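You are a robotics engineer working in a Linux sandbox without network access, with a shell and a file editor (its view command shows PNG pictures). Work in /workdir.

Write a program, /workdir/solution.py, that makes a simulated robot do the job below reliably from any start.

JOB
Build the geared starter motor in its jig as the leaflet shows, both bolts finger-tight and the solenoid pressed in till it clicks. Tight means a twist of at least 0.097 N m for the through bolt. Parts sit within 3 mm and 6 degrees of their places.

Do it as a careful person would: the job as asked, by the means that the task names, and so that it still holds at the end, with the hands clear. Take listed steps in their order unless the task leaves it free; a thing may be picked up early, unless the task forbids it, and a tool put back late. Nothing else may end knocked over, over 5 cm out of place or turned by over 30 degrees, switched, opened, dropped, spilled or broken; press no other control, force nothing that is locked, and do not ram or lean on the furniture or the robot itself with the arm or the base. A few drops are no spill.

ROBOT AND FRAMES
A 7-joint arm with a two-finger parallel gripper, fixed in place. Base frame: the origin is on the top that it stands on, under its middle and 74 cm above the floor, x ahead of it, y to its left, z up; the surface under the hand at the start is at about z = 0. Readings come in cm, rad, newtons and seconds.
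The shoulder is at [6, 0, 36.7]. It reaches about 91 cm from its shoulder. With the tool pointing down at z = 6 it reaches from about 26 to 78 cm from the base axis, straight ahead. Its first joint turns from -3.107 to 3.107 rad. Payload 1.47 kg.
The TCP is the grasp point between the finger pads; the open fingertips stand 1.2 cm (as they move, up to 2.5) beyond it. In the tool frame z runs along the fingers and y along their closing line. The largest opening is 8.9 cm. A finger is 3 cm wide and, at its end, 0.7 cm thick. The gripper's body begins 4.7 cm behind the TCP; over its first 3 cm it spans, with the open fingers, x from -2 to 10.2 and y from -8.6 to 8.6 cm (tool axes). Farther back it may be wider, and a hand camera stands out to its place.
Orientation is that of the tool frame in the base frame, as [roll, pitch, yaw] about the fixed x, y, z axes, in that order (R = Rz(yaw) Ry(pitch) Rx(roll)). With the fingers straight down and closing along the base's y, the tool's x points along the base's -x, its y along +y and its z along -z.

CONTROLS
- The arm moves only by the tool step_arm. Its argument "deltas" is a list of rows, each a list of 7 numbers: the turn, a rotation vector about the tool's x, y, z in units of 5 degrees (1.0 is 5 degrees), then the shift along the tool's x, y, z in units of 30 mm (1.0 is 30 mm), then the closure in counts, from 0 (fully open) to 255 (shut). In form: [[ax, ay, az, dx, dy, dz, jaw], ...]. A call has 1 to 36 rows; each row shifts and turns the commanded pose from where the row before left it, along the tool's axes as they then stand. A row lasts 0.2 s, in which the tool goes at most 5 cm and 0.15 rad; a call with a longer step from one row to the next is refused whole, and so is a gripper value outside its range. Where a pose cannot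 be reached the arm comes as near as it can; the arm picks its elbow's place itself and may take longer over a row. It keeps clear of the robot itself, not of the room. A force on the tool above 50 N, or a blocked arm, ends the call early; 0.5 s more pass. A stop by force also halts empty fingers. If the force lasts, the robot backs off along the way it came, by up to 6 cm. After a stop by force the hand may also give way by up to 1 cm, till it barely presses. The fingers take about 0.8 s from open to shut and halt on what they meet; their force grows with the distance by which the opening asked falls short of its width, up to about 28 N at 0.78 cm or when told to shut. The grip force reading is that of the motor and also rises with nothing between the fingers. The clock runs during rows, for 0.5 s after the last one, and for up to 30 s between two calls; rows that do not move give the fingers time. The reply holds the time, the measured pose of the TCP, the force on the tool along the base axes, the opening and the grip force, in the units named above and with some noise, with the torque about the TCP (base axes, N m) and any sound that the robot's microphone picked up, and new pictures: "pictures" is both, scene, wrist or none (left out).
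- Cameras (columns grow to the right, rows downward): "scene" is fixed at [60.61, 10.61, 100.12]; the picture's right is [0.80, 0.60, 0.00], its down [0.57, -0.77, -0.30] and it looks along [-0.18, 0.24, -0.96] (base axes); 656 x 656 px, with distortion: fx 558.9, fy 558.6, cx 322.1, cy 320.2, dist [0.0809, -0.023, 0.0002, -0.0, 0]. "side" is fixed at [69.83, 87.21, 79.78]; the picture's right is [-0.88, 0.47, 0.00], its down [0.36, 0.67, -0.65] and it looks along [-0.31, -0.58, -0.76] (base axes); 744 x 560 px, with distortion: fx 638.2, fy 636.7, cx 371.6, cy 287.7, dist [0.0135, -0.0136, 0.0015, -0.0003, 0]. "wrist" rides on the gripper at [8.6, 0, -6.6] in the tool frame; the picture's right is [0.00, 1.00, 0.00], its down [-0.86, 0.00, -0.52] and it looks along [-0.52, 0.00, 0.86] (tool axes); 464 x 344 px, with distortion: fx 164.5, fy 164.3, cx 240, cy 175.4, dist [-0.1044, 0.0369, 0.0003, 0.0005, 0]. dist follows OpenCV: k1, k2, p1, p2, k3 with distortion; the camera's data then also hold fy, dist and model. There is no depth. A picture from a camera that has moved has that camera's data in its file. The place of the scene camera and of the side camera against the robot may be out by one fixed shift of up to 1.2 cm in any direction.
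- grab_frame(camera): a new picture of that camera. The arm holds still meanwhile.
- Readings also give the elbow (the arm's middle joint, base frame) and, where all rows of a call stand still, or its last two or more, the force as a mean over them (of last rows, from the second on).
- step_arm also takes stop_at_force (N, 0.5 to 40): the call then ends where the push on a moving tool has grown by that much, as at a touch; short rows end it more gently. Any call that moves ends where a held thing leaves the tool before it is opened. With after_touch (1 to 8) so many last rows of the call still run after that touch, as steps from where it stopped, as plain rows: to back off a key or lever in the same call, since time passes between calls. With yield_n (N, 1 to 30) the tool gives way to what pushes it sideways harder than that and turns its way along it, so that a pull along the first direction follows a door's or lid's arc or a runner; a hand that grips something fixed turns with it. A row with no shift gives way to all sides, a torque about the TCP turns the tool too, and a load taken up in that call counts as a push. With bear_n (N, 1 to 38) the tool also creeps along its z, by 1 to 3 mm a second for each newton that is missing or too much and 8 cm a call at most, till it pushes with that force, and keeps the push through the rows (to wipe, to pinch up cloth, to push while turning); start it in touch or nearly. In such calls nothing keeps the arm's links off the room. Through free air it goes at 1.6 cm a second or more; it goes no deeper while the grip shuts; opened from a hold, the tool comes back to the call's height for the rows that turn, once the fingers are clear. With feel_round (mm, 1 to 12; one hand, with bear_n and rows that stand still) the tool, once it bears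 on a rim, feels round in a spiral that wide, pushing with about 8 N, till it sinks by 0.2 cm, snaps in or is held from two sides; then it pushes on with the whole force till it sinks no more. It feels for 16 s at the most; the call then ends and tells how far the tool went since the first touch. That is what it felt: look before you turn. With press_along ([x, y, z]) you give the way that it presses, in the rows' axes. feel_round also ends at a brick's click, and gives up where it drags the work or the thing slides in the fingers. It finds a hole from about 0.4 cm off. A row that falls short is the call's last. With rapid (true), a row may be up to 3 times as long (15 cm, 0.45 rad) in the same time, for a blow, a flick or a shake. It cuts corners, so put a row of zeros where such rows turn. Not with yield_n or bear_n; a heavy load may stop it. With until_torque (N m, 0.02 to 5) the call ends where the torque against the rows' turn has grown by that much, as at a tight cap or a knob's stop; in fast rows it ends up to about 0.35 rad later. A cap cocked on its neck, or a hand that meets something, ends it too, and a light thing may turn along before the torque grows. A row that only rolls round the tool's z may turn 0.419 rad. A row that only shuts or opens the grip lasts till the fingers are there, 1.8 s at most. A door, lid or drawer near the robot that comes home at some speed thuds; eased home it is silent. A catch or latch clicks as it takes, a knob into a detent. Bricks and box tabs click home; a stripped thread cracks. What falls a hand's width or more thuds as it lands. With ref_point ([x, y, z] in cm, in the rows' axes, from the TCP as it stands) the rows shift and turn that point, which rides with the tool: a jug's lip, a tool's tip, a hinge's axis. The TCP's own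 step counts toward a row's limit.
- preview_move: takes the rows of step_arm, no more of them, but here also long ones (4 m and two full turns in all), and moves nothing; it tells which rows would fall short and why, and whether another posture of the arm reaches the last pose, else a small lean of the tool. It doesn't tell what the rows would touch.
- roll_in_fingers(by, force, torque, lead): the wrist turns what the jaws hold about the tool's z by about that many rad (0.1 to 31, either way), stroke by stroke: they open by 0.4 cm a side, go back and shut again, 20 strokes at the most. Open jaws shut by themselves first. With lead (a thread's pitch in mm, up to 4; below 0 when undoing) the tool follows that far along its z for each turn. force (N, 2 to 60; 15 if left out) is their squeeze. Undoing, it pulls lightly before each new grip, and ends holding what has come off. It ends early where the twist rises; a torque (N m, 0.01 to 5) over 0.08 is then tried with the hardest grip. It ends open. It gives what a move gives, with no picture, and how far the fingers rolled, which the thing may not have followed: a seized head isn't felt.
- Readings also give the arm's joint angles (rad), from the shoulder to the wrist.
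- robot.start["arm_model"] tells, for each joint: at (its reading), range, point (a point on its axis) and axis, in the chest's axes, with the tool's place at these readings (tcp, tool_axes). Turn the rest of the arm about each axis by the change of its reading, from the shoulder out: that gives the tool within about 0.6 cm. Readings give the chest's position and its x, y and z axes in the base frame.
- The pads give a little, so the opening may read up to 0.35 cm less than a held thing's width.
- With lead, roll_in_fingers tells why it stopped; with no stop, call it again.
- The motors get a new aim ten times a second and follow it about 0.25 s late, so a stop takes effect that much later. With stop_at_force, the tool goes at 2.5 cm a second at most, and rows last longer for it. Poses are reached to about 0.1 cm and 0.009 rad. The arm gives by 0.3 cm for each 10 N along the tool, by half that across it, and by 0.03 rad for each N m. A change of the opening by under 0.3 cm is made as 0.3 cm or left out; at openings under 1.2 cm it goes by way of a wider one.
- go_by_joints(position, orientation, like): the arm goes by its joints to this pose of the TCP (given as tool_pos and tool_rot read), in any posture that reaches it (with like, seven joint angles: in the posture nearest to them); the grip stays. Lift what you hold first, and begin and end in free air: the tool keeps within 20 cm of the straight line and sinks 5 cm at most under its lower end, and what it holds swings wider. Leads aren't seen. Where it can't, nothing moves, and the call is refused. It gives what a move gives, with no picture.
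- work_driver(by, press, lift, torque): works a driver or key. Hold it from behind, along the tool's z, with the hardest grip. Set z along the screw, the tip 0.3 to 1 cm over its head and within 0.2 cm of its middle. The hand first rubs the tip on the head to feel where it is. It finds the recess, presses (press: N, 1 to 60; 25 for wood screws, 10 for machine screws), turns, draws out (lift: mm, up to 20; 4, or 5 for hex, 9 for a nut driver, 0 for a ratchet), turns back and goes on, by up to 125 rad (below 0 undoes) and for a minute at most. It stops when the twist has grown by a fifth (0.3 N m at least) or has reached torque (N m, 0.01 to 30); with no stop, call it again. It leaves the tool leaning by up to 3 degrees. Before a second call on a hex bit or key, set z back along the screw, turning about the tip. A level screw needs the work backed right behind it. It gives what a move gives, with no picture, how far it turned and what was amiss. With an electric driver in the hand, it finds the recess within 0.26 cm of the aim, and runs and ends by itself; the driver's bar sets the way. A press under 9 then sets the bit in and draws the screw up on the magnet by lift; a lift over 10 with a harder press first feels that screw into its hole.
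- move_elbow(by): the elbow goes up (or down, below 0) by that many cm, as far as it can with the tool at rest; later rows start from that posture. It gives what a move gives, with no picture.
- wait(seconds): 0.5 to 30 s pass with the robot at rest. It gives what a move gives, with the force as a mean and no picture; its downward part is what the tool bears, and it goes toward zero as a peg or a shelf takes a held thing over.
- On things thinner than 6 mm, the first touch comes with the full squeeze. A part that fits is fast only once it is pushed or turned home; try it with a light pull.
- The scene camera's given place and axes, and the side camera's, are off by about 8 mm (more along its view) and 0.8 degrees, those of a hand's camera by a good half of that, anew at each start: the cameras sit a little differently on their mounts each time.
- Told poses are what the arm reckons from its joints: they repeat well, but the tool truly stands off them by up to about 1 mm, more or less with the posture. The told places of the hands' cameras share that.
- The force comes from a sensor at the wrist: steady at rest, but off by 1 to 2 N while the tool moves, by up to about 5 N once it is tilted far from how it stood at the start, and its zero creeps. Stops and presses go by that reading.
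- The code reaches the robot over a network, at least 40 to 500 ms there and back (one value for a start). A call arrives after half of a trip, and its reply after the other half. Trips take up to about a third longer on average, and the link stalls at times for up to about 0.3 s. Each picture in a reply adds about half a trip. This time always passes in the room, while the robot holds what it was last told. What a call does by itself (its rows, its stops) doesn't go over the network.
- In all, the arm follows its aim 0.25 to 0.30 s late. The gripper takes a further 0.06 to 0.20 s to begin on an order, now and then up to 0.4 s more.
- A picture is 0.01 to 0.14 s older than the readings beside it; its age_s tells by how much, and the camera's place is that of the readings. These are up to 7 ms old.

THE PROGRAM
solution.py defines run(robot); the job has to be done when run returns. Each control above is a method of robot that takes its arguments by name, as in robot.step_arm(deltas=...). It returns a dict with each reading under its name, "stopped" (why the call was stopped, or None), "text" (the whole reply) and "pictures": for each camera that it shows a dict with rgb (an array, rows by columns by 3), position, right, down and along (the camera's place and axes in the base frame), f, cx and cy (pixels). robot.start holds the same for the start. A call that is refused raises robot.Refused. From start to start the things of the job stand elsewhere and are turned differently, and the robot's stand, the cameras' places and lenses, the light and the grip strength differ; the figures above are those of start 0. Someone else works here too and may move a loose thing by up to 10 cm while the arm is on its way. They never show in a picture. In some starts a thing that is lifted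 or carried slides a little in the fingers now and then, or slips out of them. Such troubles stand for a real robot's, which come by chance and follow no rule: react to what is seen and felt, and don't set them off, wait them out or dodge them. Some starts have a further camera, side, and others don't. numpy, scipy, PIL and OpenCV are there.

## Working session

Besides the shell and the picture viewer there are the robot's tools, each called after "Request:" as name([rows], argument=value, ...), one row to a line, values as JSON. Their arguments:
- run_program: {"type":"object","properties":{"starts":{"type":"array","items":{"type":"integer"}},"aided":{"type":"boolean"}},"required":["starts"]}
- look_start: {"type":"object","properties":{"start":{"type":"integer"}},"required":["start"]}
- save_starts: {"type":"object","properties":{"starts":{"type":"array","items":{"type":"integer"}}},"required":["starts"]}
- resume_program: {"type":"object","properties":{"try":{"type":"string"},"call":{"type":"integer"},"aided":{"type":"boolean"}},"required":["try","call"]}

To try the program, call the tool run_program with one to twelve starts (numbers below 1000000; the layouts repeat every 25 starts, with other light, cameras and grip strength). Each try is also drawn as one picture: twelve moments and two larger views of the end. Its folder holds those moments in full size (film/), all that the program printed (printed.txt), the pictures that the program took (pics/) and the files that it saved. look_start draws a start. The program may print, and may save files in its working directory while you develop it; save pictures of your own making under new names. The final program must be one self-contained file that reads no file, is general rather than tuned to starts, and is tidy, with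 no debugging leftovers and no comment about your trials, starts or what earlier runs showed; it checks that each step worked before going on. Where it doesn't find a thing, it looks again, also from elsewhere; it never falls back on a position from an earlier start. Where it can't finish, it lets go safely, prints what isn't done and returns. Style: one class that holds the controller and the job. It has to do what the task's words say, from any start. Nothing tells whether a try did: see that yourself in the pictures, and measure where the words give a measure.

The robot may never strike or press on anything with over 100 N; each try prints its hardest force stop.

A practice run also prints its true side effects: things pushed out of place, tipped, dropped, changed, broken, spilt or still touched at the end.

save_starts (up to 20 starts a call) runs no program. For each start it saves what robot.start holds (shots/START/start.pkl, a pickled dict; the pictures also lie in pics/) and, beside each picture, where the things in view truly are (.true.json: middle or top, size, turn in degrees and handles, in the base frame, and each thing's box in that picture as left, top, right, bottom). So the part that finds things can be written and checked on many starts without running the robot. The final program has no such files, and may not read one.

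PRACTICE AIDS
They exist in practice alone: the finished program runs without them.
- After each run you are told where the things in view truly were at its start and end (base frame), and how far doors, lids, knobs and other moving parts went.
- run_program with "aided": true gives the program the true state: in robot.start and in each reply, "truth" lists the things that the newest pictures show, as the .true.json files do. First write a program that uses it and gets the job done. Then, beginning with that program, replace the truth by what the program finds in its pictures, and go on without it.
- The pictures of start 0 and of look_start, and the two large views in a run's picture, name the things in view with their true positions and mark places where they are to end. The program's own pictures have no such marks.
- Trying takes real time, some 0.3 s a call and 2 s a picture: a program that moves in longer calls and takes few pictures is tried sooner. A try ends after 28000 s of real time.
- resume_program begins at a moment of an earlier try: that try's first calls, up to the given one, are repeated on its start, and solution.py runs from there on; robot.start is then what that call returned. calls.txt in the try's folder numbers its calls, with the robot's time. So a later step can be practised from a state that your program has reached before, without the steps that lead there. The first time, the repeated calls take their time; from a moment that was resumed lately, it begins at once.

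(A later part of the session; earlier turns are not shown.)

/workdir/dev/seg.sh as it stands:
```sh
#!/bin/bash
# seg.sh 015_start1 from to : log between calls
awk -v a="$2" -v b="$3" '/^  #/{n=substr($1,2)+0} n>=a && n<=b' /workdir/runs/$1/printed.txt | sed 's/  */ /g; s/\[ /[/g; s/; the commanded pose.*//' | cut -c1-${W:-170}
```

```bash
cd /workdir && dev/seg.sh 017_start1 228 281 | sed 's/stops so far: 1, the hardest at 50 N//' | cut -c1-250; tail -12 runs/017_start1/printed.txt | cut -c1-200 | grep -v "^ *$"
```

```text
 #228 t448.2 step delt=1 pict=wrist p [63.37, 22.18, 17.02] F [-0.2, -0.7, 0.2] Tz 0.0 w 2.79 0.1 e 56
 fit through bolt 0.83 [63.44 22.19 0. 0. 0. 95.51] d [-0.02 -0.04 0. ] truth [63.4, 22.2, 6.3] foot 0.0 yaw 45.0 tilt 0
 grasp [0.369 61.579 14.244 0.251 -0. -0. 0. ]
 #229 t450.7 step delt=8 stop=5 p [63.41, 22.17, 14.21] F [-0.3, -0.7, 0.3] Tz 0.01 w 2.79 0.0 e 55
 #230 t451.5 step delt=1 pict=wrist p [63.42, 22.18, 14.26] F [-0.2, -0.6, 0.3] Tz 0.0 w 2.79 0.1 e 56
 fit through bolt 0.67 [63.39 22.17 -0. 0. 0. 97.08] d [-0.05 -0.02 -0. ] truth [63.4, 22.2, 6.3] foot 0.0 yaw 45.0 tilt 0
 fit through bolt 0.79 [63.43 22.19 0.02 0. 0. 99.13] d [-0.01 -0. 0.02] truth [63.4, 22.2, 6.3] foot 0.0 yaw 45.0 tilt 0
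 #231 t453.1 step delt=2 p [63.42, 22.18, 14.26] F [-0.2, -0.6, 0.3] Tz 0.01 w 1.19 27.7 e 56
 #232 t453.9 step delt=1 pict=wrist p [63.42, 22.18, 14.26] F [-0.3, -0.7, 0.1] Tz 0.01 w 1.19 27.7 e 56
 fit through bolt 0.40 [63.42 22.18 0.02 0.1 0.04 95.44] d [-0.01 0. 0. ] truth [63.4, 22.2, 6.3] foot 0.0 yaw 36.0 tilt 0
 #233 t455.8 step delt=6 p [63.42, 22.2, 20.29] F [-0.3, -1.1, -0.5] Tz 0.0 w 1.19 28.0 e 58
== place through bolt 2 after call 233
 #234 t459.7 step delt=15 p [39.01, 3.46, 32.91] F [-0.5, -0.5, -0.5] Tz 0.01 w 1.19 27.7 e 65
 #235 t460.5 step delt=1 pict=wrist p [39.0, 3.44, 32.9] F [-0.3, -0.6, -0.7] Tz 0.01 w 1.19 27.4 e 65
 fit through bolt 0.85 [39.01 3.5 18.66 0.18 0.11 89.97] d [-0.03 0.04 -0. ] truth [39.0, 3.5, 25.0] foot 18.7 yaw 31.0 tilt 0
 fit through bolt 0.89 [39.78 3.92 18.81 1.81 -2.92 90.12] d [-0.02 0.02 -0.03] truth [39.0, 3.5, 25.0] foot 18.7 yaw 31.0 tilt 0
 in hand [0.04 0.07 -14.24 0.3 0.01 59.89]
 fit jig 0.97 [41.81 6.32 0.07 0. 0. 45.23] d [-0.03 -0.02 0.05] 
 fit end cover 0.93 [41.8 6.27 14.54 0.21 -0.6 -134.33] d [-0.01 -0.05 -0.04] truth [41.7, 6.3, 16.1] foot 14.5 yaw 46.0 tilt 0
 SEEN end cover [-0.04 -0.03 14.46 -0.28 -0.57 -179.56] 0.93
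 #236 t461.9 step delt=2 p [38.96, 3.39, 31.51] F [0.3, -0.4, -0.7] Tz 0.01 w 1.19 27.8 e 65
 #237 t469.8 step delt=36 stop=8 p [38.96, 3.4, 23.9] F [-0.2, -0.7, -0.6] Tz 0.01 w 1.19 27.9 e 66
 #238 t474.2 step delt=21 stop=8 p [38.86, 3.54, 20.08] F [-2.4, 2.2, 0.7] Tz 0.02 w 1.19 27.8 e 66  stopped in row 19: the force on t
 #239 t475.2 step delt=2 p [39.19, 3.39, 20.45] F [-0.5, -0.5, 0.5] Tz 0.01 w 1.19 28.0 e 66 
 #240 t476.9 step delt=5 stop=8 p [39.11, 3.44, 20.08] F [-0.3, -0.7, 0.6] Tz 0.01 w 1.19 27.8 e 66  stopped in row 5
 #241 t477.9 step delt=2 p [38.94, 3.57, 20.36] F [-0.3, -1.0, -0.4] Tz 0.0 w 1.19 28.0 e 66 
 #242 t479.4 step delt=5 stop=8 p [38.92, 3.53, 20.06] F [-0.5, -0.6, 0.5] Tz 0.01 w 1.19 27.8 e 66  stopped in row 5
 GAP 0.15 off [-0.03 0.07]
 #243 t480.7 step delt=2 p [38.92, 3.53, 20.06] F [-0.3, -0.8, -0.1] Tz 0.01 w 2.01 0.0 e 66 
 #244 t482.1 step delt=4 p [38.89, 3.54, 22.78] F [-0.3, -1.0, -0.3] Tz 0.0 w 2.01 0.0 e 66 
 #245 t482.9 step delt=1 pict=wrist p [38.9, 3.54, 22.78] F [-0.2, -0.9, -0.3] Tz 0.0 w 2.01 0.0 e 66 
 fit jig 0.96 [41.78 6.33 0.05 0. 0. 45.24] d [-0.03 0.01 -0.02] 
 fit through bolt 0.83 [39. 3.48 5.56 -0.06 -0.3 124.93] d [0.04 -0.01 -0.09] truth [38.9, 3.5, 11.9] foot 5.6 yaw 30.0 tilt 0
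 SEEN through bolt 2 [-3.98 -0.03 5.51 -0.25 -0.17 79.69] 0.83
== screw through bolt 2 after call 245
 #246 t484.5 step delt=1 p [38.98, 3.47, 22.77] F [-0.4, -1.1, -0.4] Tz 0.0 w 2.41 0.1 e 66 
 #247 t485.4 step delt=1 pict=wrist p [38.98, 3.47, 22.77] F [-0.4, -1.0, -0.2] Tz 0.0 w 2.41 0.1 e 66 
 fit jig 0.96 [41.76 6.31 0.08 0. 0. 45.28] d [-0.02 -0.02 0.03] 
 fit through bolt 0.83 [38.95 3.46 5.61 -0.28 -0.23 127.74] d [0.01 -0.01 -0.07] truth [38.9, 3.5, 11.9] foot 5.6 yaw 30.0 tilt 0
 SEEN through bolt 2 [-4. -0.01 5.53 -0.36 0.04 82.46] 0.83
 #248 t487.5 step delt=6 p [38.9, 3.46, 22.04] F [-0.2, -0.7, -0.3] Tz 0.01 w 2.41 0.1 e 66 
 #249 t489.2 step delt=5 stop=6 p [38.94, 3.46, 20.0] F [-0.2, -0.6, -0.1] Tz 0.01 w 2.41 0.0 e 66 
 #250 t550.0 roll by=17.0 forc=15 torq=0.17 lead=1.0 p [38.88, 3.56, 19.63] F [0.1, -0.6, 0.1] Tz 0.01 w 2.11 0.0 e 66  fingers rolled
 #251 t610.4 roll by=16.5 forc=15 torq=0.17 lead=1.0 p [38.93, 3.48, 19.2] F [-0.3, -0.6, 0.0] Tz 0.01 w 2.11 0.1 e 66  fingers rolled
 #252 t611.9 step delt=4 p [38.89, 3.51, 22.25] F [-0.2, -0.4, -0.1] Tz 0.0 w 2.41 0.1 e 66 
== screw through bolt 1 after call 252
 #253 t615.4 step delt=11 p [41.89, 6.06, 22.53] F [0.1, -0.8, -0.2] Tz 0.01 w 2.41 0.1 e 66 
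 #254 t618.2 step delt=11 p [44.6, 9.14, 22.8] F [-0.3, -0.7, 0.1] Tz 0.01 w 2.41 0.1 e 66 
 #255 t619.0 step delt=1 pict=wrist p [44.59, 9.13, 22.8] F [-0.2, -0.8, -0.2] Tz 0.01 w 2.41 0.1 e 66 
 fit jig 0.96 [41.84 6.36 0.06 0. 0. 45.19] d [0.08 0.05 -0.02] 
 fit through bolt 0.78 [44.68 9.2 5.61 -0.21 -0.31 90.85] d [0.03 0. -0.05] truth [44.5, 9.2, 11.9] foot 5.6 yaw 33.0 tilt 0
 SEEN through bolt 1 [4.02 -0.02 5.55 -0.37 -0.07 45.66] 0.78
 #256 t620.1 step delt=1 p [44.64, 9.15, 21.99] F [-0.2, -1.2, -0.1] Tz 0.01 w 2.41 0.0 e 66 
 #257 t621.5 step delt=4 stop=6 p [44.68, 9.2, 19.91] F [0.1, -0.8, 0.2] Tz 0.01 w 2.41 0.1 e 66 
 #258 t682.4 roll by=17.0 forc=15 torq=0.17 lead=1.0 p [44.57, 9.18, 19.47] F [0.4, -1.1, 0.2] Tz 0.01 w 1.87 0.1 e 66  fingers rolled
 #259 t743.0 roll by=17.0 forc=15 torq=0.17 lead=1.0 p [44.5, 9.19, 19.21] F [0.6, -0.8, -1.0] Tz 0.01 w 1.87 0.1 e 66  fingers rolled
 #260 t776.7 roll by=11.0 forc=15 torq=0.17 lead=1.0 p [44.55, 9.23, 19.15] F [0.1, -1.2, -0.1] Tz 0.01 w 1.9 0.1 e 66  fingers rolled
 #261 t788.3 roll by=1.5 forc=15 torq=0.17 lead=1.0 p [44.56, 9.24, 19.15] F [0.3, -1.0, -0.5] Tz 0.01 w 1.9 0.0 e 66  fingers rolled:
 #262 t789.8 step delt=4 p [44.57, 9.23, 22.15] F [0.1, -1.1, -0.6] Tz 0.01 w 2.41 0.1 e 66 
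== screw through bolt 2 after call 262
 #263 t791.5 step delt=5 p [38.97, 3.51, 22.26] F [0.4, -1.0, -0.2] Tz 0.01 w 2.41 0.1 e 66 
 #264 t792.4 step delt=1 pict=wrist p [38.99, 3.54, 22.26] F [0.4, -0.9, -0.2] Tz 0.01 w 2.41 0.0 e 66 
 fit jig 0.97 [41.8 6.32 0.06 0. 0. 45.28] d [-0.04 -0.03 -0. ] 
 fit through bolt 0.89 [39. 3.48 5.05 -0.21 -0.27 124.93] d [0.02 0. -0.07] truth [38.9, 3.6, 11.4] foot 5.1 yaw -113.0 tilt 0
 SEEN through bolt 2 [-3.99 -0.01 4.99 -0.33 -0.04 79.66] 0.89
 #265 t794.5 step delt=6 p [38.93, 3.45, 21.47] F [0.4, -1.2, -0.4] Tz 0.01 w 2.41 0.0 e 66 
 #266 t796.1 step delt=5 stop=6 p [38.95, 3.58, 19.48] F [0.6, -1.0, -0.1] Tz 0.02 w 2.41 0.0 e 66 
 #267 t821.4 roll by=12.0 forc=15 torq=0.17 lead=1.0 p [38.89, 3.48, 19.36] F [0.6, -1.2, -0.8] Tz 0.0 w 1.87 0.1 e 66  fingers rolled
 #268 t833.1 roll by=1.5 forc=15 torq=0.17 lead=1.0 p [38.88, 3.48, 19.35] F [1.0, -1.0, -0.4] Tz 0.01 w 1.87 0.0 e 66  fingers rolled
 #269 t834.6 step delt=4 p [38.88, 3.52, 22.36] F [0.4, -1.2, -1.1] Tz 0.01 w 2.41 0.0 e 66 
== screw through bolt 1 after call 269
 #270 t838.9 step delt=16 p [44.69, 9.15, 22.24] F [0.4, -1.0, -0.5] Tz 0.01 w 2.41 0.0 e 66 
 #271 t839.7 step delt=1 pict=wrist p [44.67, 9.14, 22.24] F [0.5, -1.2, -0.4] Tz 0.01 w 2.41 0.0 e 66 
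 fit jig 0.97 [41.82 6.34 0.06 0. 0. 45.21] d [0.03 0.01 0. ] 
 fit through bolt 0.88 [44.67 9.17 5.03 -0.24 -0.32 89.5 ] d [0.03 -0.01 -0.04] truth [44.5, 9.2, 11.3] foot 5.0 yaw -31.0 tilt 0
 SEEN through bolt 1 [4.02 -0.03 4.96 -0.4 -0.05 44.29] 0.88
 #272 t840.7 step delt=1 p [44.58, 9.15, 21.36] F [-0.1, -1.0, -0.3] Tz 0.01 w 2.41 0.1 e 66 
 #273 t842.2 step delt=4 stop=6 p [44.65, 9.16, 19.38] F [0.5, -1.2, -0.5] Tz 0.01 w 2.41 0.0 e 66 
 #274 t853.8 roll by=4.0 forc=15 torq=0.17 lead=1.0 p [44.65, 9.26, 19.37] F [0.3, -1.3, 0.0] Tz 0.01 w 1.9 0.0 e 66  fingers rolled: 
 #275 t861.8 roll by=1.5 forc=15 torq=0.17 lead=1.0 p [44.57, 9.16, 19.36] F [0.3, -1.1, -0.1] Tz 0.01 w 1.97 0.0 e 66  fingers rolled
 #276 t875.0 roll by=2.45 forc=15 torq=0.17 lead=1.0 p [44.65, 9.12, 19.29] F [0.7, -1.0, -0.4] Tz 0.01 w 2.11 0.1 e 66  fingers rolle
 #277 t883.0 roll by=1.5 forc=15 torq=0.17 lead=1.0 p [44.49, 9.14, 19.26] F [0.7, -0.8, -0.4] Tz 0.01 w 1.97 0.0 e 66  fingers rolled
 #278 t901.3 roll by=0.42 forc=15 torq=0.17 lead=1.0 p [44.53, 9.1, 19.23] F [0.1, -1.2, -0.3] Tz 0.01 w 2.11 0.1 e 66  fingers rolled
 #279 t907.3 roll by=0.28 forc=15 torq=0.17 lead=1.0 p [44.51, 9.13, 19.22] F [-0.2, -1.1, -0.7] Tz 0.01 w 1.9 0.0 e 66  fingers rolle
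 #280 t908.7 step delt=4 p [44.51, 9.14, 22.25] F [0.4, -1.0, -0.8] Tz 0.01 w 2.45 0.2 e 66 
!! CRASH
 File "solution.py", line 1429, in _main
 def _main(b): b.build()
 File "solution.py", line 1314, in build
 self.tighten_bolts()
 File "solution.py", line 1291, in tighten_bolts
 raise Trouble(f'{bolt.name} does not get tight')
<run_path>.Trouble: through bolt 1 does not get tight

END cpu 33
 
  #280 t908.7 step delt=4 p [44.51, 9.14, 22.25] F [0.4, -1.0, -0.8] Tz 0.01 w 2.45 0.2 e 66 stops so far: 1, the hardest at 50 N
!! CRASH
  File "solution.py", line 1429, in _main
    def _main(b): b.build()
  File "solution.py", line 1314, in build
    self.tighten_bolts()
  File "solution.py", line 1291, in tighten_bolts
    raise Trouble(f'{bolt.name} does not get tight')
<run_path>.Trouble: through bolt 1 does not get tight
END cpu 33
```

```bash
cd /workdir && for s in 1 3 5; do echo == $s; grep -E " roll |^== screw|fit through bolt.*foot 5\.[0-2]" runs/017_start$s/printed.txt | sed 's/stops so far: 1, the hardest at 50 N//; s/forc=15 torq=0.17 lead=1.0//; s/the twist at the wrist rose to the torque asked for/TWIST/; s/F \[[^]]*\] Tz [^ ]* //; s/ d \[[^]]*\]//' | sed 's/  */ /g' | cut -c1-200; done; grep "#238" runs/017_start1/printed.txt
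```

```text
== 1
== screw through bolt 2 after call 245
 #250 t550.0 roll by=17.0 p [38.88, 3.56, 19.63] w 2.11 0.0 e 66 fingers rolled: 17.0 strokes: 7
 #251 t610.4 roll by=16.5 p [38.93, 3.48, 19.2] w 2.11 0.1 e 66 fingers rolled: 16.493 strokes: 7
== screw through bolt 1 after call 252
 #258 t682.4 roll by=17.0 p [44.57, 9.18, 19.47] w 1.87 0.1 e 66 fingers rolled: 17.0 strokes: 7
 #259 t743.0 roll by=17.0 p [44.5, 9.19, 19.21] w 1.87 0.1 e 66 fingers rolled: 17.0 strokes: 7
 #260 t776.7 roll by=11.0 p [44.55, 9.23, 19.15] w 1.9 0.1 e 66 fingers rolled: 4.381 strokes: 4 stopped: TWIST
 #261 t788.3 roll by=1.5 p [44.56, 9.24, 19.15] w 1.9 0.0 e 66 fingers rolled: 0.017 strokes: 2 stopped: TWIST
== screw through bolt 2 after call 262
 fit through bolt 0.89 [ 39. 3.48 5.05 -0.21 -0.27 124.93] truth [38.9, 3.6, 11.4] foot 5.1 yaw -113.0 tilt 0
 #267 t821.4 roll by=12.0 p [38.89, 3.48, 19.36] w 1.87 0.1 e 66 fingers rolled: 3.927 strokes: 4 stopped: TWIST
 #268 t833.1 roll by=1.5 p [38.88, 3.48, 19.35] w 1.87 0.0 e 66 fingers rolled: 0.017 strokes: 2 stopped: TWIST
== screw through bolt 1 after call 269
 fit through bolt 0.88 [44.67 9.17 5.03 -0.24 -0.32 89.5 ] truth [44.5, 9.2, 11.3] foot 5.0 yaw -31.0 tilt 0
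 #274 t853.8 roll by=4.0 p [44.65, 9.26, 19.37] w 1.9 0.0 e 66 fingers rolled: 0.017 strokes: 2 stopped: TWIST
 #275 t861.8 roll by=1.5 p [44.57, 9.16, 19.36] w 1.97 0.0 e 66 fingers rolled: 1.501 strokes: 2
 #276 t875.0 roll by=2.45 p [44.65, 9.12, 19.29] w 2.11 0.1 e 66 fingers rolled: 0.524 strokes: 2 stopped: TWIST
 #277 t883.0 roll by=1.5 p [44.49, 9.14, 19.26] w 1.97 0.0 e 66 fingers rolled: 1.501 strokes: 2
 #278 t901.3 roll by=0.42 p [44.53, 9.1, 19.23] w 2.11 0.1 e 66 fingers rolled: 0.14 strokes: 2 stopped: TWIST
 #279 t907.3 roll by=0.28 p [44.51, 9.13, 19.22] w 1.9 0.0 e 66 fingers rolled: 0.279 strokes: 1
== 3
== screw through bolt 2 after call 195
 #200 t468.7 roll by=17.0 p [19.97, -39.99, 19.78] w 1.89 0.1 e 66 fingers rolled: 17.0 strokes: 7
 #201 t528.5 roll by=16.5 p [19.96, -40.02, 19.6] w 1.89 0.1 e 52 fingers rolled: 12.566 strokes: 8
 #202 t554.2 roll by=3.93 p [19.97, -39.99, 19.54] w 1.89 0.1 e 63 fingers rolled: 3.927 strokes: 3
== screw through bolt 1 after call 203
 #208 t623.8 roll by=17.0 p [19.98, -32.05, 19.73] w 1.89 0.1 e 61 fingers rolled: 17.0 strokes: 7
 #209 t683.8 roll by=17.0 p [20.0, -32.04, 19.46] w 1.89 0.0 e 56 fingers rolled: 17.0 strokes: 7
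 #210 t716.4 roll by=11.0 p [19.99, -32.06, 19.35] w 1.92 0.1 e 63 fingers rolled: 4.416 strokes: 4 stopped: TWIST
 #211 t727.8 roll by=1.5 p [19.99, -32.04, 19.31] w 1.92 0.0 e 62 fingers rolled: 0.017 strokes: 2 stopped: TWIST
== screw through bolt 2 after call 212
 fit through bolt 0.88 [ 19.99 -40.09 5.05 -0.29 0.05 91.91] truth [20.0, -40.0, 11.4] foot 5.1 yaw -33.0 tilt 0
 #217 t761.3 roll by=12.0 p [19.96, -40.02, 19.32] w 1.89 0.1 e 63 fingers rolled: 4.171 strokes: 4 stopped: TWIST
 #218 t772.8 roll by=1.5 p [19.94, -40.03, 19.29] w 1.89 0.0 e 63 fingers rolled: 0.017 strokes: 2 stopped: TWIST
== screw through bolt 1 after call 219
 fit through bolt 1.00 [ 20.05 -32.03 5.03 0.21 -0.11 132.37] truth [20.0, -32.0, 11.3] foot 5.0 yaw 14.0 tilt 0
 #224 t801.2 roll by=4.0 p [20.07, -32.04, 19.39] w 1.89 0.0 e 63 fingers rolled: 3.997 strokes: 3
== 5
== screw through bolt 2 after call 210
 #215 t562.5 roll by=17.0 p [25.05, 29.99, 19.54] w 2.11 0.1 e 66 fingers rolled: 17.0 strokes: 7
 #216 t622.9 roll by=16.5 p [25.04, 30.05, 19.3] w 2.11 0.0 e 66 fingers rolled: 16.493 strokes: 7
== screw through bolt 1 after call 217
 #223 t696.5 roll by=17.0 p [25.08, 37.94, 19.77] w 2.09 0.0 e 66 fingers rolled: 17.0 strokes: 7
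 #224 t756.2 roll by=17.0 p [24.99, 37.94, 19.44] w 1.87 0.0 e 66 fingers rolled: 16.93 strokes: 6
 #225 t788.9 roll by=11.07 p [24.99, 37.99, 19.46] w 1.92 0.1 e 66 fingers rolled: 3.613 strokes: 4 stopped: TWIST
 #226 t800.3 roll by=1.5 p [24.98, 38.04, 19.45] w 1.92 0.2 e 66 fingers rolled: 0.017 strokes: 2 stopped: TWIST
== screw through bolt 2 after call 227
 fit through bolt 1.00 [ 25.01 29.97 5.04 -0.26 -0.06 -116.43] truth [25.0, 30.0, 11.4] foot 5.1 yaw -53.0 tilt 0
 #232 t834.2 roll by=12.0 p [25.01, 29.99, 19.4] w 1.97 0.1 e 66 fingers rolled: 2.618 strokes: 3 stopped: it turns too hard, or the strokes slip, at about 0.13 N m
  #238 t474.2 step delt=21 stop=8 p [38.86, 3.54, 20.08] F [-2.4, 2.2, 0.7] Tz 0.02 w 1.19 27.8 e 66 stops so far: 1, the hardest at 50 N stopped in row 19: the force on the tool passed its limit at 50 N (the readings are from after the stop); the commanded pose is now the measured one
```

```bash
cd /workdir && dev/seg.sh 017_start9 36 56 | cut -c1-200; ls runs/017_start2/ runs/017_start2/pics | head -50 | tr '\n' ' '
```

```text
 #36 t81.4 step delt=30 stop=8 p [24.98, 33.98, 8.66] F [0.3, -0.1, -2.5] Tz -0.02 w 4.28 27.7 e 63 stopped in row 30
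 GAP -0.06 off [0.01 0.02]
 #37 t82.7 step delt=2 p [24.99, 33.99, 8.66] F [0.2, -0.3, 0.0] Tz -0.02 w 5.04 0.0 e 63
 #38 t84.4 step delt=5 p [24.98, 33.99, 12.29] F [0.1, -0.1, 0.0] Tz -0.03 w 5.04 0.2 e 65
 #39 t85.3 step delt=1 pict=wrist p [25.0, 33.98, 12.27] F [0.1, -0.1, -0.1] Tz -0.03 w 5.04 0.0 e 65
 fit jig 0.94 [24.95 34.02 0.01 0. 0. 90.08] d [-0.02 -0.02 -0.03] 
 fit drive shaft 0.82 [24.99 34.07 0.96 0.32 -0.15 -28.82] d [0.04 0.05 -0.04] truth [25.0, 34.0, 4.5] foot 1.0 yaw -30.0 tilt 0
 SEEN drive shaft [0.05 -0.04 0.96 -0.15 -0.32 -118.9 ] 0.82
== pick planet gear 1 after call 39
 grasp [-0.15 28.915 2.699 -0. -0. 0. 0. ]
 #40 t90.6 step delt=19 p [34.66, -4.36, 12.21] F [-0.2, 0.0, -0.1] Tz -0.02 w 3.24 0.1 e 66
 #41 t91.5 step delt=1 pict=wrist p [34.65, -4.34, 12.19] F [0.0, -0.1, 0.0] Tz -0.02 w 3.24 0.1 e 66
 fit planet gear 1.00 [35.18 -4.62 0. 0. 0. -0.5 ] d [0.05 -0.04 0. ] truth [35.2, -4.7, 0.5] foot 0.0 yaw -34.0 tilt 0
 grasp [-0.157 28.848 2.699 0. -0. 0. 0. ]
 #42 t97.3 step delt=20 stop=5 p [34.5, -4.45, 2.65] F [-0.1, -0.3, 0.3] Tz -0.02 w 3.24 0.0 e 61
 #43 t98.1 step delt=1 pict=wrist p [34.47, -4.47, 2.66] F [0.1, -0.1, 0.4] Tz -0.02 w 3.24 0.1 e 61
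 fit planet gear 0.91 [35.2 -4.64 0. 0. 0. -0.5 ] d [0.01 -0.02 0. ] truth [35.2, -4.7, 0.5] foot 0.0 yaw -34.0 tilt 0
 fit planet gear 0.92 [35.19 -4.64 -0. 0. 0. -0.5 ] d [0.01 -0.01 -0. ] truth [35.2, -4.7, 0.5] foot 0.0 yaw -34.0 tilt 0
 #44 t99.7 step delt=2 p [34.47, -4.46, 2.65] F [0.0, 0.0, 0.1] Tz -0.03 w 1.64 27.7 e 61
 #45 t100.6 step delt=1 pict=wrist p [34.47, -4.46, 2.65] F [0.0, -0.1, 0.4] Tz -0.03 w 1.64 28.1 e 61
 fit planet gear 0.64 [35.2 -4.59 -0. 0.01 -0.02 -0.5 ] d [0. -0.01 -0. ] truth [35.2, -4.6, 0.5] foot 0.0 yaw -34.0 tilt 0
 #46 t102.6 step delt=6 p [34.55, -4.46, 8.68] F [-0.1, -0.4, -0.3] Tz -0.02 w 1.64 27.8 e 65
== place planet gear 1 after call 46
 #47 t107.6 step delt=20 p [25.78, 34.52, 12.69] F [0.2, -0.2, -0.1] Tz -0.02 w 1.64 27.9 e 64
 #48 t108.5 step delt=1 pict=wrist p [25.82, 34.49, 12.7] F [0.1, -0.1, -0.3] Tz -0.03 w 1.64 27.8 e 64
 fit planet gear 0.71 [25.54 35.2 10.05 0.01 0.46 120. ] d [-0. 0.01 0. ] truth [25.6, 35.2, 10.6] foot 10.1 yaw 86.0 tilt 0
 fit planet gear 0.78 [25.46 35.37 10.29 -2.71 -0.6 120. ] d [0. -0.02 0. ] truth [25.6, 35.2, 10.6] foot 10.1 yaw 86.0 tilt 0
 in hand [0.76 -0.01 -2.65 0.1 -0.06 8.5 ]
 fit jig 0.95 [24.98 34.02 0. 0. 0. 90.11] d [0.03 0. -0. ] 
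 fit ? 0.92 [24.98 34.04 1. 0. 0. -29.38] d [0. 0.02 -0. ] 
 fit ? 0.92 [24.98 34.04 1. 0. 0. -29.38] d [0. 0.02 -0. ] 
 carrier 0.5 [-30.0]
 #49 t110.0 step delt=2 p [25.91, 34.43, 11.26] F [0.2, 0.0, 0.1] Tz -0.02 w 1.64 28.4 e 64
 #50 t111.9 step delt=12 stop=8 p [25.94, 34.51, 10.46] F [-0.2, -0.2, 0.5] Tz -0.01 w 1.64 27.6 e 64 stopped in row 6
 #51 t113.0 step delt=2 p [25.88, 34.51, 10.78] F [0.0, 0.0, -0.4] Tz -0.02 w 1.64 28.1 e 64
 #52 t114.6 step delt=10 stop=8 p [26.02, 34.49, 10.48] F [0.0, -0.5, 1.0] Tz -0.02 w 1.64 28.0 e 64 stopped in row 5
 #53 t115.7 step delt=2 p [25.89, 34.58, 10.72] F [0.2, 0.0, -0.1] Tz -0.02 w 1.64 28.0 e 64
 #54 t117.2 step delt=9 stop=8 p [25.91, 34.55, 10.48] F [-0.1, -0.3, 0.2] Tz -0.03 w 1.64 27.9 e 64 stopped in row 4
 #55 t118.2 step delt=2 p [25.75, 34.48, 10.77] F [0.2, -0.1, -0.2] Tz -0.02 w 1.64 28.2 e 64
 #56 t119.9 step delt=10 stop=8 p [25.87, 34.5, 10.48] F [-0.4, -0.6, 0.8] Tz -0.03 w 1.64 28.0 e 64 stopped in row 5
runs/017_start2/: calls.txt dbg.pkl film film.png pics printed.txt solution.py  runs/017_start2/pics: 000_scene.json 000_scene.png 000_side.json 000_side.png 000_wrist.json 000_wrist.png 002_scene.json 002_scene.png 008_scene.json 008_scene.png 011_wrist.json 011_wrist.png 013_wrist.json 013_wrist.png 016_wrist.json 016_wrist.png 018_wrist.json 018_wrist.png 021_wrist.json 021_wrist.png 024_wrist.json 024_wrist.png 026_wrist.json 026_wrist.png 030_wrist.json 030_wrist.png 033_wrist.json 033_wrist.png 035_wrist.json 035_wrist.png 039_wrist.json 039_wrist.png 046_wrist.json 046_wrist.png 049_wrist.json 049_wrist.png 052_wrist.json 052_wrist.png 054_wrist.json 054_wrist.png 
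```

```bash
cd /workdir && dev/seg.sh 017_start9 57 150 | grep -vE "delt=2 p " | sed 's/ Tz [^ ]*//; s/ d \[[^]]*\]//' | cut -c1-150 | awk 'NR<200' | grep -vE "^ fit (jig|\?)" | head -120
```

```text
 #58 t122.9 step delt=10 stop=8 p [25.95, 34.44, 10.45] F [0.3, -0.1, 0.6] w 1.64 28.3 e 64 stopped in row 5
 #60 t125.4 step delt=9 stop=8 p [26.07, 34.51, 10.48] F [-0.3, -0.3, 0.5] w 1.64 27.7 e 64 stopped in row 4
 #62 t127.9 step delt=10 stop=8 p [26.06, 34.64, 10.55] F [-0.1, -0.4, 0.5] w 1.64 28.2 e 64 stopped in row 3
 #64 t130.7 step delt=10 stop=8 p [25.88, 34.61, 10.47] F [-0.2, -0.5, 0.8] w 1.6 27.7 e 64 stopped in row 5
 #66 t133.3 step delt=9 stop=8 p [25.69, 34.47, 10.59] F [0.1, -0.1, -0.1] w 1.6 27.2 e 64 stopped in row 4
 #68 t136.2 step delt=10 stop=8 p [25.88, 34.38, 10.5] F [-0.2, 0.6, 1.1] w 1.6 27.9 e 64 stopped in row 6
 #70 t139.0 step delt=10 stop=8 p [26.01, 34.35, 10.51] F [-0.4, -0.2, 0.5] w 1.6 27.8 e 64 stopped in row 5
 GAP 0.85 off [0.09 -0.13]
!! TROUBLE in place : the planet gear 1 does not go into its seat
Trying again, as the planet gear 1 does not go into its seat.
== recover after call 70
 #71 t140.2 step delt=3 p [26.0, 34.32, 11.42] F [0.1, -0.3, -0.2] w 1.6 28.0 e 64
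 #72 t145.2 step delt=19 p [34.48, -4.42, 9.7] F [-0.2, 0.4, -0.3] w 1.6 28.2 e 66
 #73 t153.1 step delt=36 stop=8 p [34.49, -4.46, 2.59] F [-0.5, 0.2, 1.2] w 1.6 27.5 e 61 stopped in row 36
 GAP -0.06 off [0.05 0.03]
 #75 t156.1 step delt=4 p [34.46, -4.5, 5.5] F [0.1, 0.0, 0.2] w 2.4 0.1 e 63
== pick planet gear 1 after call 75
 grasp [-0.157 28.848 2.699 0. -0. 0. 0. ]
 #77 t158.8 step delt=1 pict=wrist p [34.52, -4.53, 12.34] F [-0.1, -0.2, -0.1] w 3.2 0.1 e 66
 fit planet gear 1.00 [35.24 -4.6 0. 0. 0. -0.5 ] truth [35.2, -4.6, 0.5] foot 0.0 yaw -37.0 tilt 0
 grasp [-0.156 28.901 2.699 -0. -0. 0. 0. ]
 #78 t164.7 step delt=21 stop=5 p [34.6, -4.45, 2.75] F [0.0, -0.2, 0.1] w 3.2 0.1 e 61
 #79 t165.6 step delt=1 pict=wrist p [34.55, -4.46, 2.76] F [0.0, -0.2, 0.0] w 3.2 0.1 e 61
 fit planet gear 0.81 [35.22 -4.6 -0. 0. 0. -0.5 ] truth [35.2, -4.6, 0.5] foot 0.0 yaw -37.0 tilt 0
 fit planet gear 0.91 [35.23 -4.6 0.01 0. 0. -0.5 ] truth [35.2, -4.6, 0.5] foot 0.0 yaw -37.0 tilt 0
 #81 t168.5 step delt=1 pict=wrist p [34.55, -4.46, 2.76] F [-0.1, -0.2, -0.1] w 1.6 27.9 e 61
 fit planet gear 0.68 [35.24 -4.57 0.01 0.02 0.02 -0.5 ] truth [35.2, -4.6, 0.5] foot 0.0 yaw -37.0 tilt 0
 #82 t170.6 step delt=6 p [34.51, -4.48, 8.74] F [0.0, -0.2, 0.0] w 1.6 27.8 e 65
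== place planet gear 1 after call 82
 #83 t175.6 step delt=20 p [25.94, 34.54, 12.72] F [-0.3, -0.1, -0.3] w 1.56 28.0 e 65
 #84 t176.5 step delt=1 pict=wrist p [25.94, 34.55, 12.71] F [-0.1, -0.2, -0.3] w 1.56 28.2 e 65
 fit planet gear 0.73 [25.66 35.2 9.96 -0.1 -0.04 119.94] truth [25.7, 35.2, 10.5] foot 9.9 yaw 78.0 tilt 0
 fit planet gear 0.81 [25.57 35.41 10.27 -2.49 -0.96 119.94] truth [25.7, 35.2, 10.5] foot 9.9 yaw 78.0 tilt 0
 in hand [0.7 0.02 -2.75 -0.09 0.11 8.61]
 carrier -0.5 [-31.0]
 #86 t180.1 step delt=12 stop=8 p [25.95, 34.53, 10.52] F [-0.2, -0.2, -0.3] w 1.56 28.0 e 64 stopped in row 7
 #88 t182.7 step delt=9 stop=8 p [26.01, 34.58, 10.47] F [-0.4, -0.8, 0.2] w 1.56 27.7 e 64 stopped in row 4
 #90 t185.4 step delt=9 stop=8 p [25.95, 34.58, 10.47] F [-0.3, -0.6, 0.9] w 1.56 27.8 e 64 stopped in row 5
 #92 t188.3 step delt=9 stop=8 p [25.83, 34.54, 10.46] F [-0.1, -0.1, 0.7] w 1.56 27.7 e 64 stopped in row 6
 #94 t191.1 step delt=9 stop=8 p [25.99, 34.46, 10.48] F [-0.5, -0.6, 0.8] w 1.56 27.3 e 64 stopped in row 5
 #96 t193.7 step delt=9 stop=8 p [26.09, 34.52, 10.62] F [-0.5, -0.5, 0.2] w 1.56 28.2 e 64 stopped in row 4
 #98 t196.4 step delt=10 stop=8 p [26.07, 34.7, 10.7] F [-0.2, 0.0, 0.0] w 1.56 28.1 e 64 stopped in row 5
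 #100 t199.2 step delt=10 stop=8 p [25.82, 34.77, 10.69] F [-0.3, -0.4, 0.3] w 1.56 27.7 e 64 stopped in row 5
 #102 t201.9 step delt=10 stop=8 p [25.73, 34.46, 10.68] F [0.1, -0.1, 0.1] w 1.56 28.6 e 64 stopped in row 5
 #104 t204.8 step delt=10 stop=8 p [25.95, 34.42, 10.48] F [-0.1, 0.9, 0.7] w 1.56 28.1 e 64 stopped in row 6
 #106 t207.5 step delt=9 stop=8 p [26.0, 34.44, 10.47] F [-0.2, 0.0, 0.9] w 1.56 27.8 e 64 stopped in row 5
 GAP 0.71 off [0.08 -0.09]
!! TROUBLE in place : the planet gear 1 does not go into its seat
Trying again, as the planet gear 1 does not go into its seat.
== recover after call 106
 #107 t208.8 step delt=3 p [26.03, 34.36, 11.4] F [-0.3, -0.2, -0.5] w 1.56 27.7 e 64
 #108 t213.6 step delt=19 p [34.47, -4.47, 9.6] F [-0.1, -0.3, -0.5] w 1.56 27.4 e 66
 #109 t221.4 step delt=36 stop=8 p [34.58, -4.52, 2.72] F [-0.2, -0.2, -0.4] w 1.56 28.1 e 61 stopped in row 36
 GAP -0.03 off [0.04 -0.01]
 #111 t224.2 step delt=4 p [34.52, -4.54, 5.54] F [-0.2, -0.3, -0.5] w 2.4 0.1 e 64
== pick planet gear 1 after call 111
 grasp [-0.156 28.901 2.699 -0. -0. 0. 0. ]
 #113 t226.6 step delt=1 pict=wrist p [34.62, -4.52, 12.28] F [-0.1, -0.2, -0.4] w 3.28 0.1 e 66
 fit planet gear 1.00 [35.25 -4.65 0. 0. 0. -0.5 ] truth [35.2, -4.7, 0.5] foot 0.0 yaw -43.0 tilt 0
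 grasp [-0.158 28.919 2.699 -0. -0. 0. 0. ]
 #114 t232.6 step delt=21 stop=5 p [34.53, -4.57, 2.68] F [-0.1, -0.1, -0.1] w 3.28 0.1 e 61
 #115 t233.5 step delt=1 pict=wrist p [34.55, -4.56, 2.71] F [-0.1, -0.1, -0.2] w 3.28 0.0 e 61
 fit planet gear 0.91 [35.28 -4.63 -0.01 0. 0. -0.5 ] truth [35.2, -4.7, 0.5] foot 0.0 yaw -43.0 tilt 0
 fit planet gear 0.97 [35.27 -4.63 -0.01 0. 0. -0.5 ] truth [35.2, -4.7, 0.5] foot 0.0 yaw -43.0 tilt 0
 #117 t236.0 step delt=1 pict=wrist p [34.55, -4.56, 2.7] F [-0.3, -0.3, -0.1] w 1.56 28.3 e 61
 fit planet gear 0.68 [35.25 -4.67 -0.01 -0.02 0. -0.5 ] truth [35.2, -4.7, 0.5] foot 0.0 yaw -44.0 tilt 0
 #118 t237.9 step delt=6 p [34.6, -4.55, 8.76] F [-0.1, -0.4, -0.7] w 1.56 28.3 e 65
== place planet gear 1 after call 118
 #119 t242.0 step delt=15 p [37.3, 15.75, 12.47] F [-0.1, -0.3, -0.3] w 1.56 27.9 e 66
 #120 t245.2 step delt=13 p [26.33, 35.12, 12.68] F [-0.2, -0.5, -0.4] w 1.56 28.0 e 64
 #121 t246.1 step delt=1 pict=wrist p [26.35, 35.11, 12.69] F [-0.1, -0.3, -0.5] w 1.56 27.4 e 64
 fit planet gear 0.85 [25.63 35.21 9.98 -0.22 0.25 -179.84] truth [25.7, 35.2, 10.5] foot 10.0 yaw 137.0 tilt 0
 fit planet gear 0.81 [25.48 35.22 10.17 -0.46 -1.3 -179.85] truth [25.7, 35.2, 10.5] foot 10.0 yaw 137.0 tilt 0
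 in hand [0.73 -0. -2.71 0.17 -0.16 8.5 ]
 carrier -3.0 [-34.0]
 #123 t250.9 step delt=12 stop=8 p [26.35, 35.08, 9.72] F [-0.5, -0.5, 0.7] w 1.56 27.6 e 63 stopped in row 12
 GAP 0.01 off [-0. 0.02]
 #125 t253.7 step delt=4 p [26.38, 35.07, 12.5] F [-0.3, -0.2, -0.5] w 2.4 0.0 e 64
 #126 t254.6 step delt=1 pict=wrist p [26.37, 35.07, 12.47] F [-0.4, -0.2, -0.4] w 2.4 0.1 e 64
 fit planet gear 0.86 [25.62 35.19 7.03 0.04 -0.2 -179.96] truth [25.7, 35.2, 7.5] foot 7.0 yaw 137.0 tilt 0
 SEEN planet gear 1 [1.17 -0.66 7.04 -0.2 -0.04 90. ] 0.86
== pick planet gear 2 after call 126
 grasp [1.164 24.979 2.699 -0.805 -0. 0. 0. ]
 #127 t260.4 step delt=12 p [20.45, 29.02, 12.47] F [-0.2, -0.2, -0.4] w 3.28 0.1 e 66
 #128 t263.3 step delt=11 p [15.81, 22.99, 12.3] F [-0.2, 0.1, -0.3] w 3.28 0.1 e 66
 #129 t264.1 step delt=1 pict=wrist p [15.82, 22.91, 12.34] F [-0.3, 0.1, -0.3] w 3.28 0.1 e 66
 fit planet gear 0.97 [16.53 23.12 0. 0. 0. -0.5 ] truth [16.5, 23.1, 0.5] foot 0.0 yaw -12.0 tilt 0
 grasp [1.163 24.91 2.699 -0.805 -0. 0. 0. ]
 #130 t271.8 step delt=21 stop=5 p [15.85, 22.84, 2.75] F [-0.4, -0.1, -0.1] w 3.28 0.1 e 62
 #131 t272.7 step delt=1 pict=wrist p [15.84, 22.82, 2.76] F [-0.2, 0.0, -0.2] w 3.28 0.0 e 62
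 fit planet gear 0.78 [16.47 23.13 0. 0. 0. -0.5 ] truth [16.5, 23.1, 0.5] foot 0.0 yaw -12.0 tilt 0
 fit planet gear 0.88 [16.52 23.13 0.03 0. 0. -0.5 ] truth [16.5, 23.1, 0.5] foot 0.0 yaw -12.0 tilt 0
 #133 t275.2 step delt=1 pict=wrist p [15.84, 22.82, 2.75] F [-0.3, 0.0, -0.1] w 1.6 27.9 e 62
 fit planet gear 0.36 [16.52 23.09 0.03 -0.01 -0.01 -0.5 ] truth [16.5, 23.1, 0.5] foot 0.0 yaw -12.0 tilt 0
 #134 t277.4 step delt=6 p [15.8, 22.86, 8.72] F [-0.2, -0.1, -0.6] w 1.6 28.1 e 66
== place planet gear 2 after call 134
 #135 t279.8 step delt=8 p [22.81, 33.94, 12.7] F [-0.2, 0.2, -0.5] w 1.6 27.5 e 65
 #136 t280.6 step delt=1 pict=wrist p [22.81, 33.92, 12.7] F [-0.4, 0.1, -0.3] w 1.6 27.9 e 65
 fit planet gear 0.89 [23.57 33.99 9.98 -0.03 -0.05 -14.71] truth [23.6, 34.0, 10.5] foot 10.0 yaw -26.0 tilt 0
 fit planet gear 0.89 [23.64 34. 10. 0.33 -3.39 -14.71] truth [23.6, 34.0, 10.5] foot 10.0 yaw -26.0 tilt 0
 in hand [0.76 -0.01 -2.72 -0.02 -0.04 -21.01]
 carrier -2.8 [-33.0]
 #138 t285.3 step delt=12 stop=8 p [22.9, 33.96, 9.71] F [-0.4, -0.2, 0.7] w 1.6 28.1 e 64 stopped in row 12
 GAP -0.03 off [0.02 0.04]
 #140 t288.1 step delt=4 p [22.88, 33.94, 12.53] F [-0.1, 0.2, -0.4] w 2.48 0.1 e 65
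 #141 t289.0 step delt=1 pict=wrist p [22.9, 33.95, 12.51] F [-0.1, 0.2, -0.2] w 2.48 0.2 e 65
 fit planet gear 0.67 [23.64 34.06 6.98 0.08 -0.02 -14.94] truth [23.7, 34.1, 7.5] foot 7.0 yaw -27.0 tilt 0
 SEEN planet gear 2 [0.05 1.34 6.96 -0.02 -0.08 -105. ] 0.67
== pick planet gear 3 after call 141
 grasp [1.235 46.391 2.957 0.518 0.104 -0.182 0. ]
 #142 t297.0 step delt=17 p [21.29, 43.79, 12.28] F [-0.1, 0.1, -0.3] w 3.2 0.0 e 63
 #143 t297.9 step delt=1 pict=wrist p [21.29, 43.78, 12.27] F [0.0, 0.1, -0.3] w 3.2 0.1 e 63
 fit planet gear 1.00 [21.38 43.3 0. 0. 0. -0.5 ] truth [21.4, 43.3, 0.5] foot 0.0 yaw 147.0 tilt 0
 grasp [1.235 46.393 2.957 0.518 0.104 -0.182 0. ]
 #144 t306.2 step delt=20 stop=5 p [21.21, 43.92, 3.91] F [-0.5, 0.6, 0.5] w 3.2 0.0 e 59 stopped in row 20
!! TROUBLE in pick : the fingers met something beside the planet gear 3
Trying again, as the fingers met something beside the planet gear 3.
== recover after call 144
 #145 t309.6 step delt=14 p [21.25, 43.92, 19.93] F [-0.4, 0.2, -0.3] w 3.2 0.2 e 65
 #146 t310.6 step delt=1 pict=wrist p [21.26, 43.92, 19.91] F [-0.3, 0.0, -0.3] w 3.2 0.1 e 65
```

```bash
cd /workdir && cat dev/show.py; grep -E "^LOOSE" runs/017_start4/printed.txt | head -2 | cut -c330-900; grep -n "grab" runs/017_start4/printed.txt | head -5;  dev/seg.sh 017_start2 63 82 | cut -c1-170
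```

```text
# show.py RUN call [call ...]  (env Z zoom, C cols, O=0 no overlay, CROP=x0,y0,x1,y1) -> dev/a.png
import os
from t_scene import *
exec(open('/workdir/src/2_job.py').read())
def load(run):
    return pickle.load(open(glob.glob(f'/workdir/runs/{run}*/dbg.pkl')[0],'rb'))
def getview(d,n):
    p=d['pics'][n];im=cv2.imdecode(p['png'],1).astype(np.float32);s=p['state']
    hand=[Thing(Model(hand_prisms(s['opening']),None,None),s['tool'])] if p['wrist'] else []
    return View(p['pose'],p['focal'],p['centre'],p['dist'],im,colour_maps(im),hand)
MOD={p.name.rstrip(' 123'):p.model for p in PARTS.values()};MOD['jig']=JIG
if __name__=='__main__':
    ims=[];Z=float(os.environ.get('Z',1.3))
    for a in sys.argv[1:]:
        if a.startswith('0') or a.startswith('r'): run=a.lstrip('r');d=load(run);continue
        n=int(a);v=getview(d,n)
        th=[Thing(MOD[m],p) for k,m,p,s in d['fits'] if k==n and m in MOD and s>.25] if os.environ.get('O','1')=='1' else []
        im=draw(v,th,Z)
        if 'CROP' in os.environ:
            x0,y0,x1,y1=[int(float(x)*Z) for x in os.environ['CROP'].split(',')];im=np.ascontiguousarray(im[y0:y1,x0:x1])
        ims.append(lab(im,f'{run}#{n}'))
    h=max(i.shape[0] for i in ims);w=max(i.shape[1] for i in ims)
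    ims=[cv2.copyMakeBorder(i,0,h-i.shape[0],0,w-i.shape[1],cv2.BORDER_CONSTANT) for i in ims]
    grid(ims,int(os.environ.get('C',2)),'/workdir/dev/a.png')
8, 0.76), ('gear shield', 67.7, -16.6, 0.0, 0.0, 0.0, -0.4, 0.92), ('field casing', 50.5, -31.1, 0.0, 0.0, 0.0, -0.4, 0.68), ('ring gear', 60.1, -11.4, 0.0, 0.0, 0.0, -0.4, 0.69), ('drive shaft', 55.1, 1.3, 0.0, 0.0, 0.0, 14.1, 0.87), ('planet gear', 33.3, -21.9, 0.0, 0.0, 0.0, -0.4, 0.92), ('planet gear', 35.5, -6.2, 0.0, 0.0, 0.0, -0.4, 0.9)] - []
2:  #2 grab_frame {'camera': 'scene'}
7:  #7 grab_frame {'camera': 'scene'}
126:  #69 grab_frame {'camera': 'scene'}
127:  #70 grab_frame {'camera': 'side'}
130:  #73 grab_frame {'camera': 'scene'}
 #63 t141.2 step delt=7 p [39.84, -11.36, 8.75] F [-0.9, 0.2, -0.1] Tz 0.01 w 1.65 28.1 e 64
== place planet gear 2 after call 63
 #64 t144.3 step delt=14 p [41.32, 2.54, 12.66] F [-0.7, -0.2, 0.2] Tz 0.01 w 0.0 22.9 e 66 stopped in row 12: the held thing left the tool
!! TROUBLE in place : the arm was stopped on its way
Trying again, as the arm was stopped on its way.
== recover after call 64
 #65 t145.8 step delt=2 p [41.3, 2.54, 12.65] F [-0.5, -0.2, 0.0] Tz 0.01 w 1.09 0.0 e 66
 #66 t148.1 step delt=7 p [41.33, 2.55, 20.03] F [-0.5, -0.2, 0.0] Tz 0.0 w 1.09 0.0 e 66
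 #67 t149.1 step delt=1 pict=wrist p [41.33, 2.55, 20.01] F [-0.7, -0.1, 0.0] Tz 0.01 w 1.09 0.1 e 66
== pick planet gear 2 after call 67
 grasp [0.468 38.329 2.957 1.82 0.203 0.052 -0. ]
 #68 t156.8 step delt=15 p [40.22, 17.27, 12.21] F [-0.5, 0.0, 0.2] Tz 0.0 w 3.19 0.1 e 64
 #69 t157.8 step delt=1 pict=wrist p [40.2, 17.26, 12.2] F [-0.5, -0.4, 0.2] Tz -0.01 w 3.19 0.1 e 64
 fit planet gear 1.00 [40.54 17.05 0. 0. 0. -0.03] d [-0. -0.02 0. ] truth [40.6, 16.9, 0.5] foot 0.0 yaw 21.0 tilt 0
 grasp [0.471 38.386 2.957 1.82 0.203 0.052 -0. ]
 #70 t165.5 step delt=20 stop=5 p [40.17, 17.47, 2.87] F [-0.5, 0.1, -0.2] Tz -0.01 w 3.19 0.1 e 60
 #71 t166.6 step delt=1 pict=wrist p [40.15, 17.46, 2.89] F [-0.5, 0.2, 0.1] Tz 0.0 w 3.19 0.0 e 60
 fit planet gear 0.72 [40.56 17.01 0.01 0. 0. -0.03] d [0.03 -0.04 0.01] truth [40.6, 16.9, 0.5] foot 0.0 yaw 21.0 tilt 0
 fit planet gear 0.89 [40.55 17.02 0.03 0. 0. -0.03] d [0.02 -0.03 0.03] truth [40.6, 16.9, 0.5] foot 0.0 yaw 21.0 tilt 0
 #72 t168.4 step delt=2 p [40.15, 17.46, 2.88] F [-0.5, 0.1, 0.0] Tz -0.01 w 1.57 27.7 e 60
 #73 t169.5 step delt=1 pict=wrist p [40.15, 17.46, 2.88] F [-0.6, 0.1, 0.1] Tz -0.01 w 1.57 27.7 e 60
 fit planet gear 0.91 [40.54 17.02 0.03 -0.02 -0.02 -0.03] d [-0. 0.01 0. ] truth [40.6, 16.9, 0.5] foot 0.0 yaw 21.0 tilt 0
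 #74 t171.7 step delt=6 p [40.15, 17.48, 8.85] F [-0.9, -0.1, -0.4] Tz -0.02 w 1.57 27.9 e 63
== place planet gear 2 after call 74
 #75 t175.0 step delt=19 p [40.93, 13.67, 12.58] F [-0.8, 0.0, -0.2] Tz 0.0 w 0.0 22.8 e 65 heard: thud stopped in row 12: the held thing left the tool
!! TROUBLE in place : the arm was stopped on its way
Trying again, as the arm was stopped on its way.
== recover after call 75
 #76 t176.6 step delt=2 p [40.94, 13.68, 12.57] F [-0.7, 0.1, 0.3] Tz 0.0 w 1.09 0.1 e 65
 #77 t178.9 step delt=7 p [40.89, 13.67, 20.07] F [-0.5, 0.3, 0.2] Tz -0.01 w 1.09 0.1 e 66
 #78 t179.9 step delt=1 pict=wrist p [40.9, 13.64, 20.04] F [-0.5, 0.3, 0.0] Tz 0.0 w 1.09 0.0 e 66
== pick planet gear 2 after call 78
== search planet gear 2 after call 78
 #79 t183.5 step delt=11 p [29.65, 4.26, 38.01] F [-0.8, -0.1, -0.2] Tz -0.01 w 3.19 0.0 e 59
 #80 grab_frame {'camera': 'scene'}
 #81 grab_frame {'camera': 'side'}
 #82 t192.2 step delt=10 p [24.01, -15.82, 38.06] F [-0.6, 0.4, 0.0] Tz 0.0 w 3.19 0.1 e 56
```

```bash
cd /workdir/dev && Z=1.25 O=0 C=2 python3 show.py 017_start2 67 78 017_start4 69 017_start2 80
```

```text
(no output)
```

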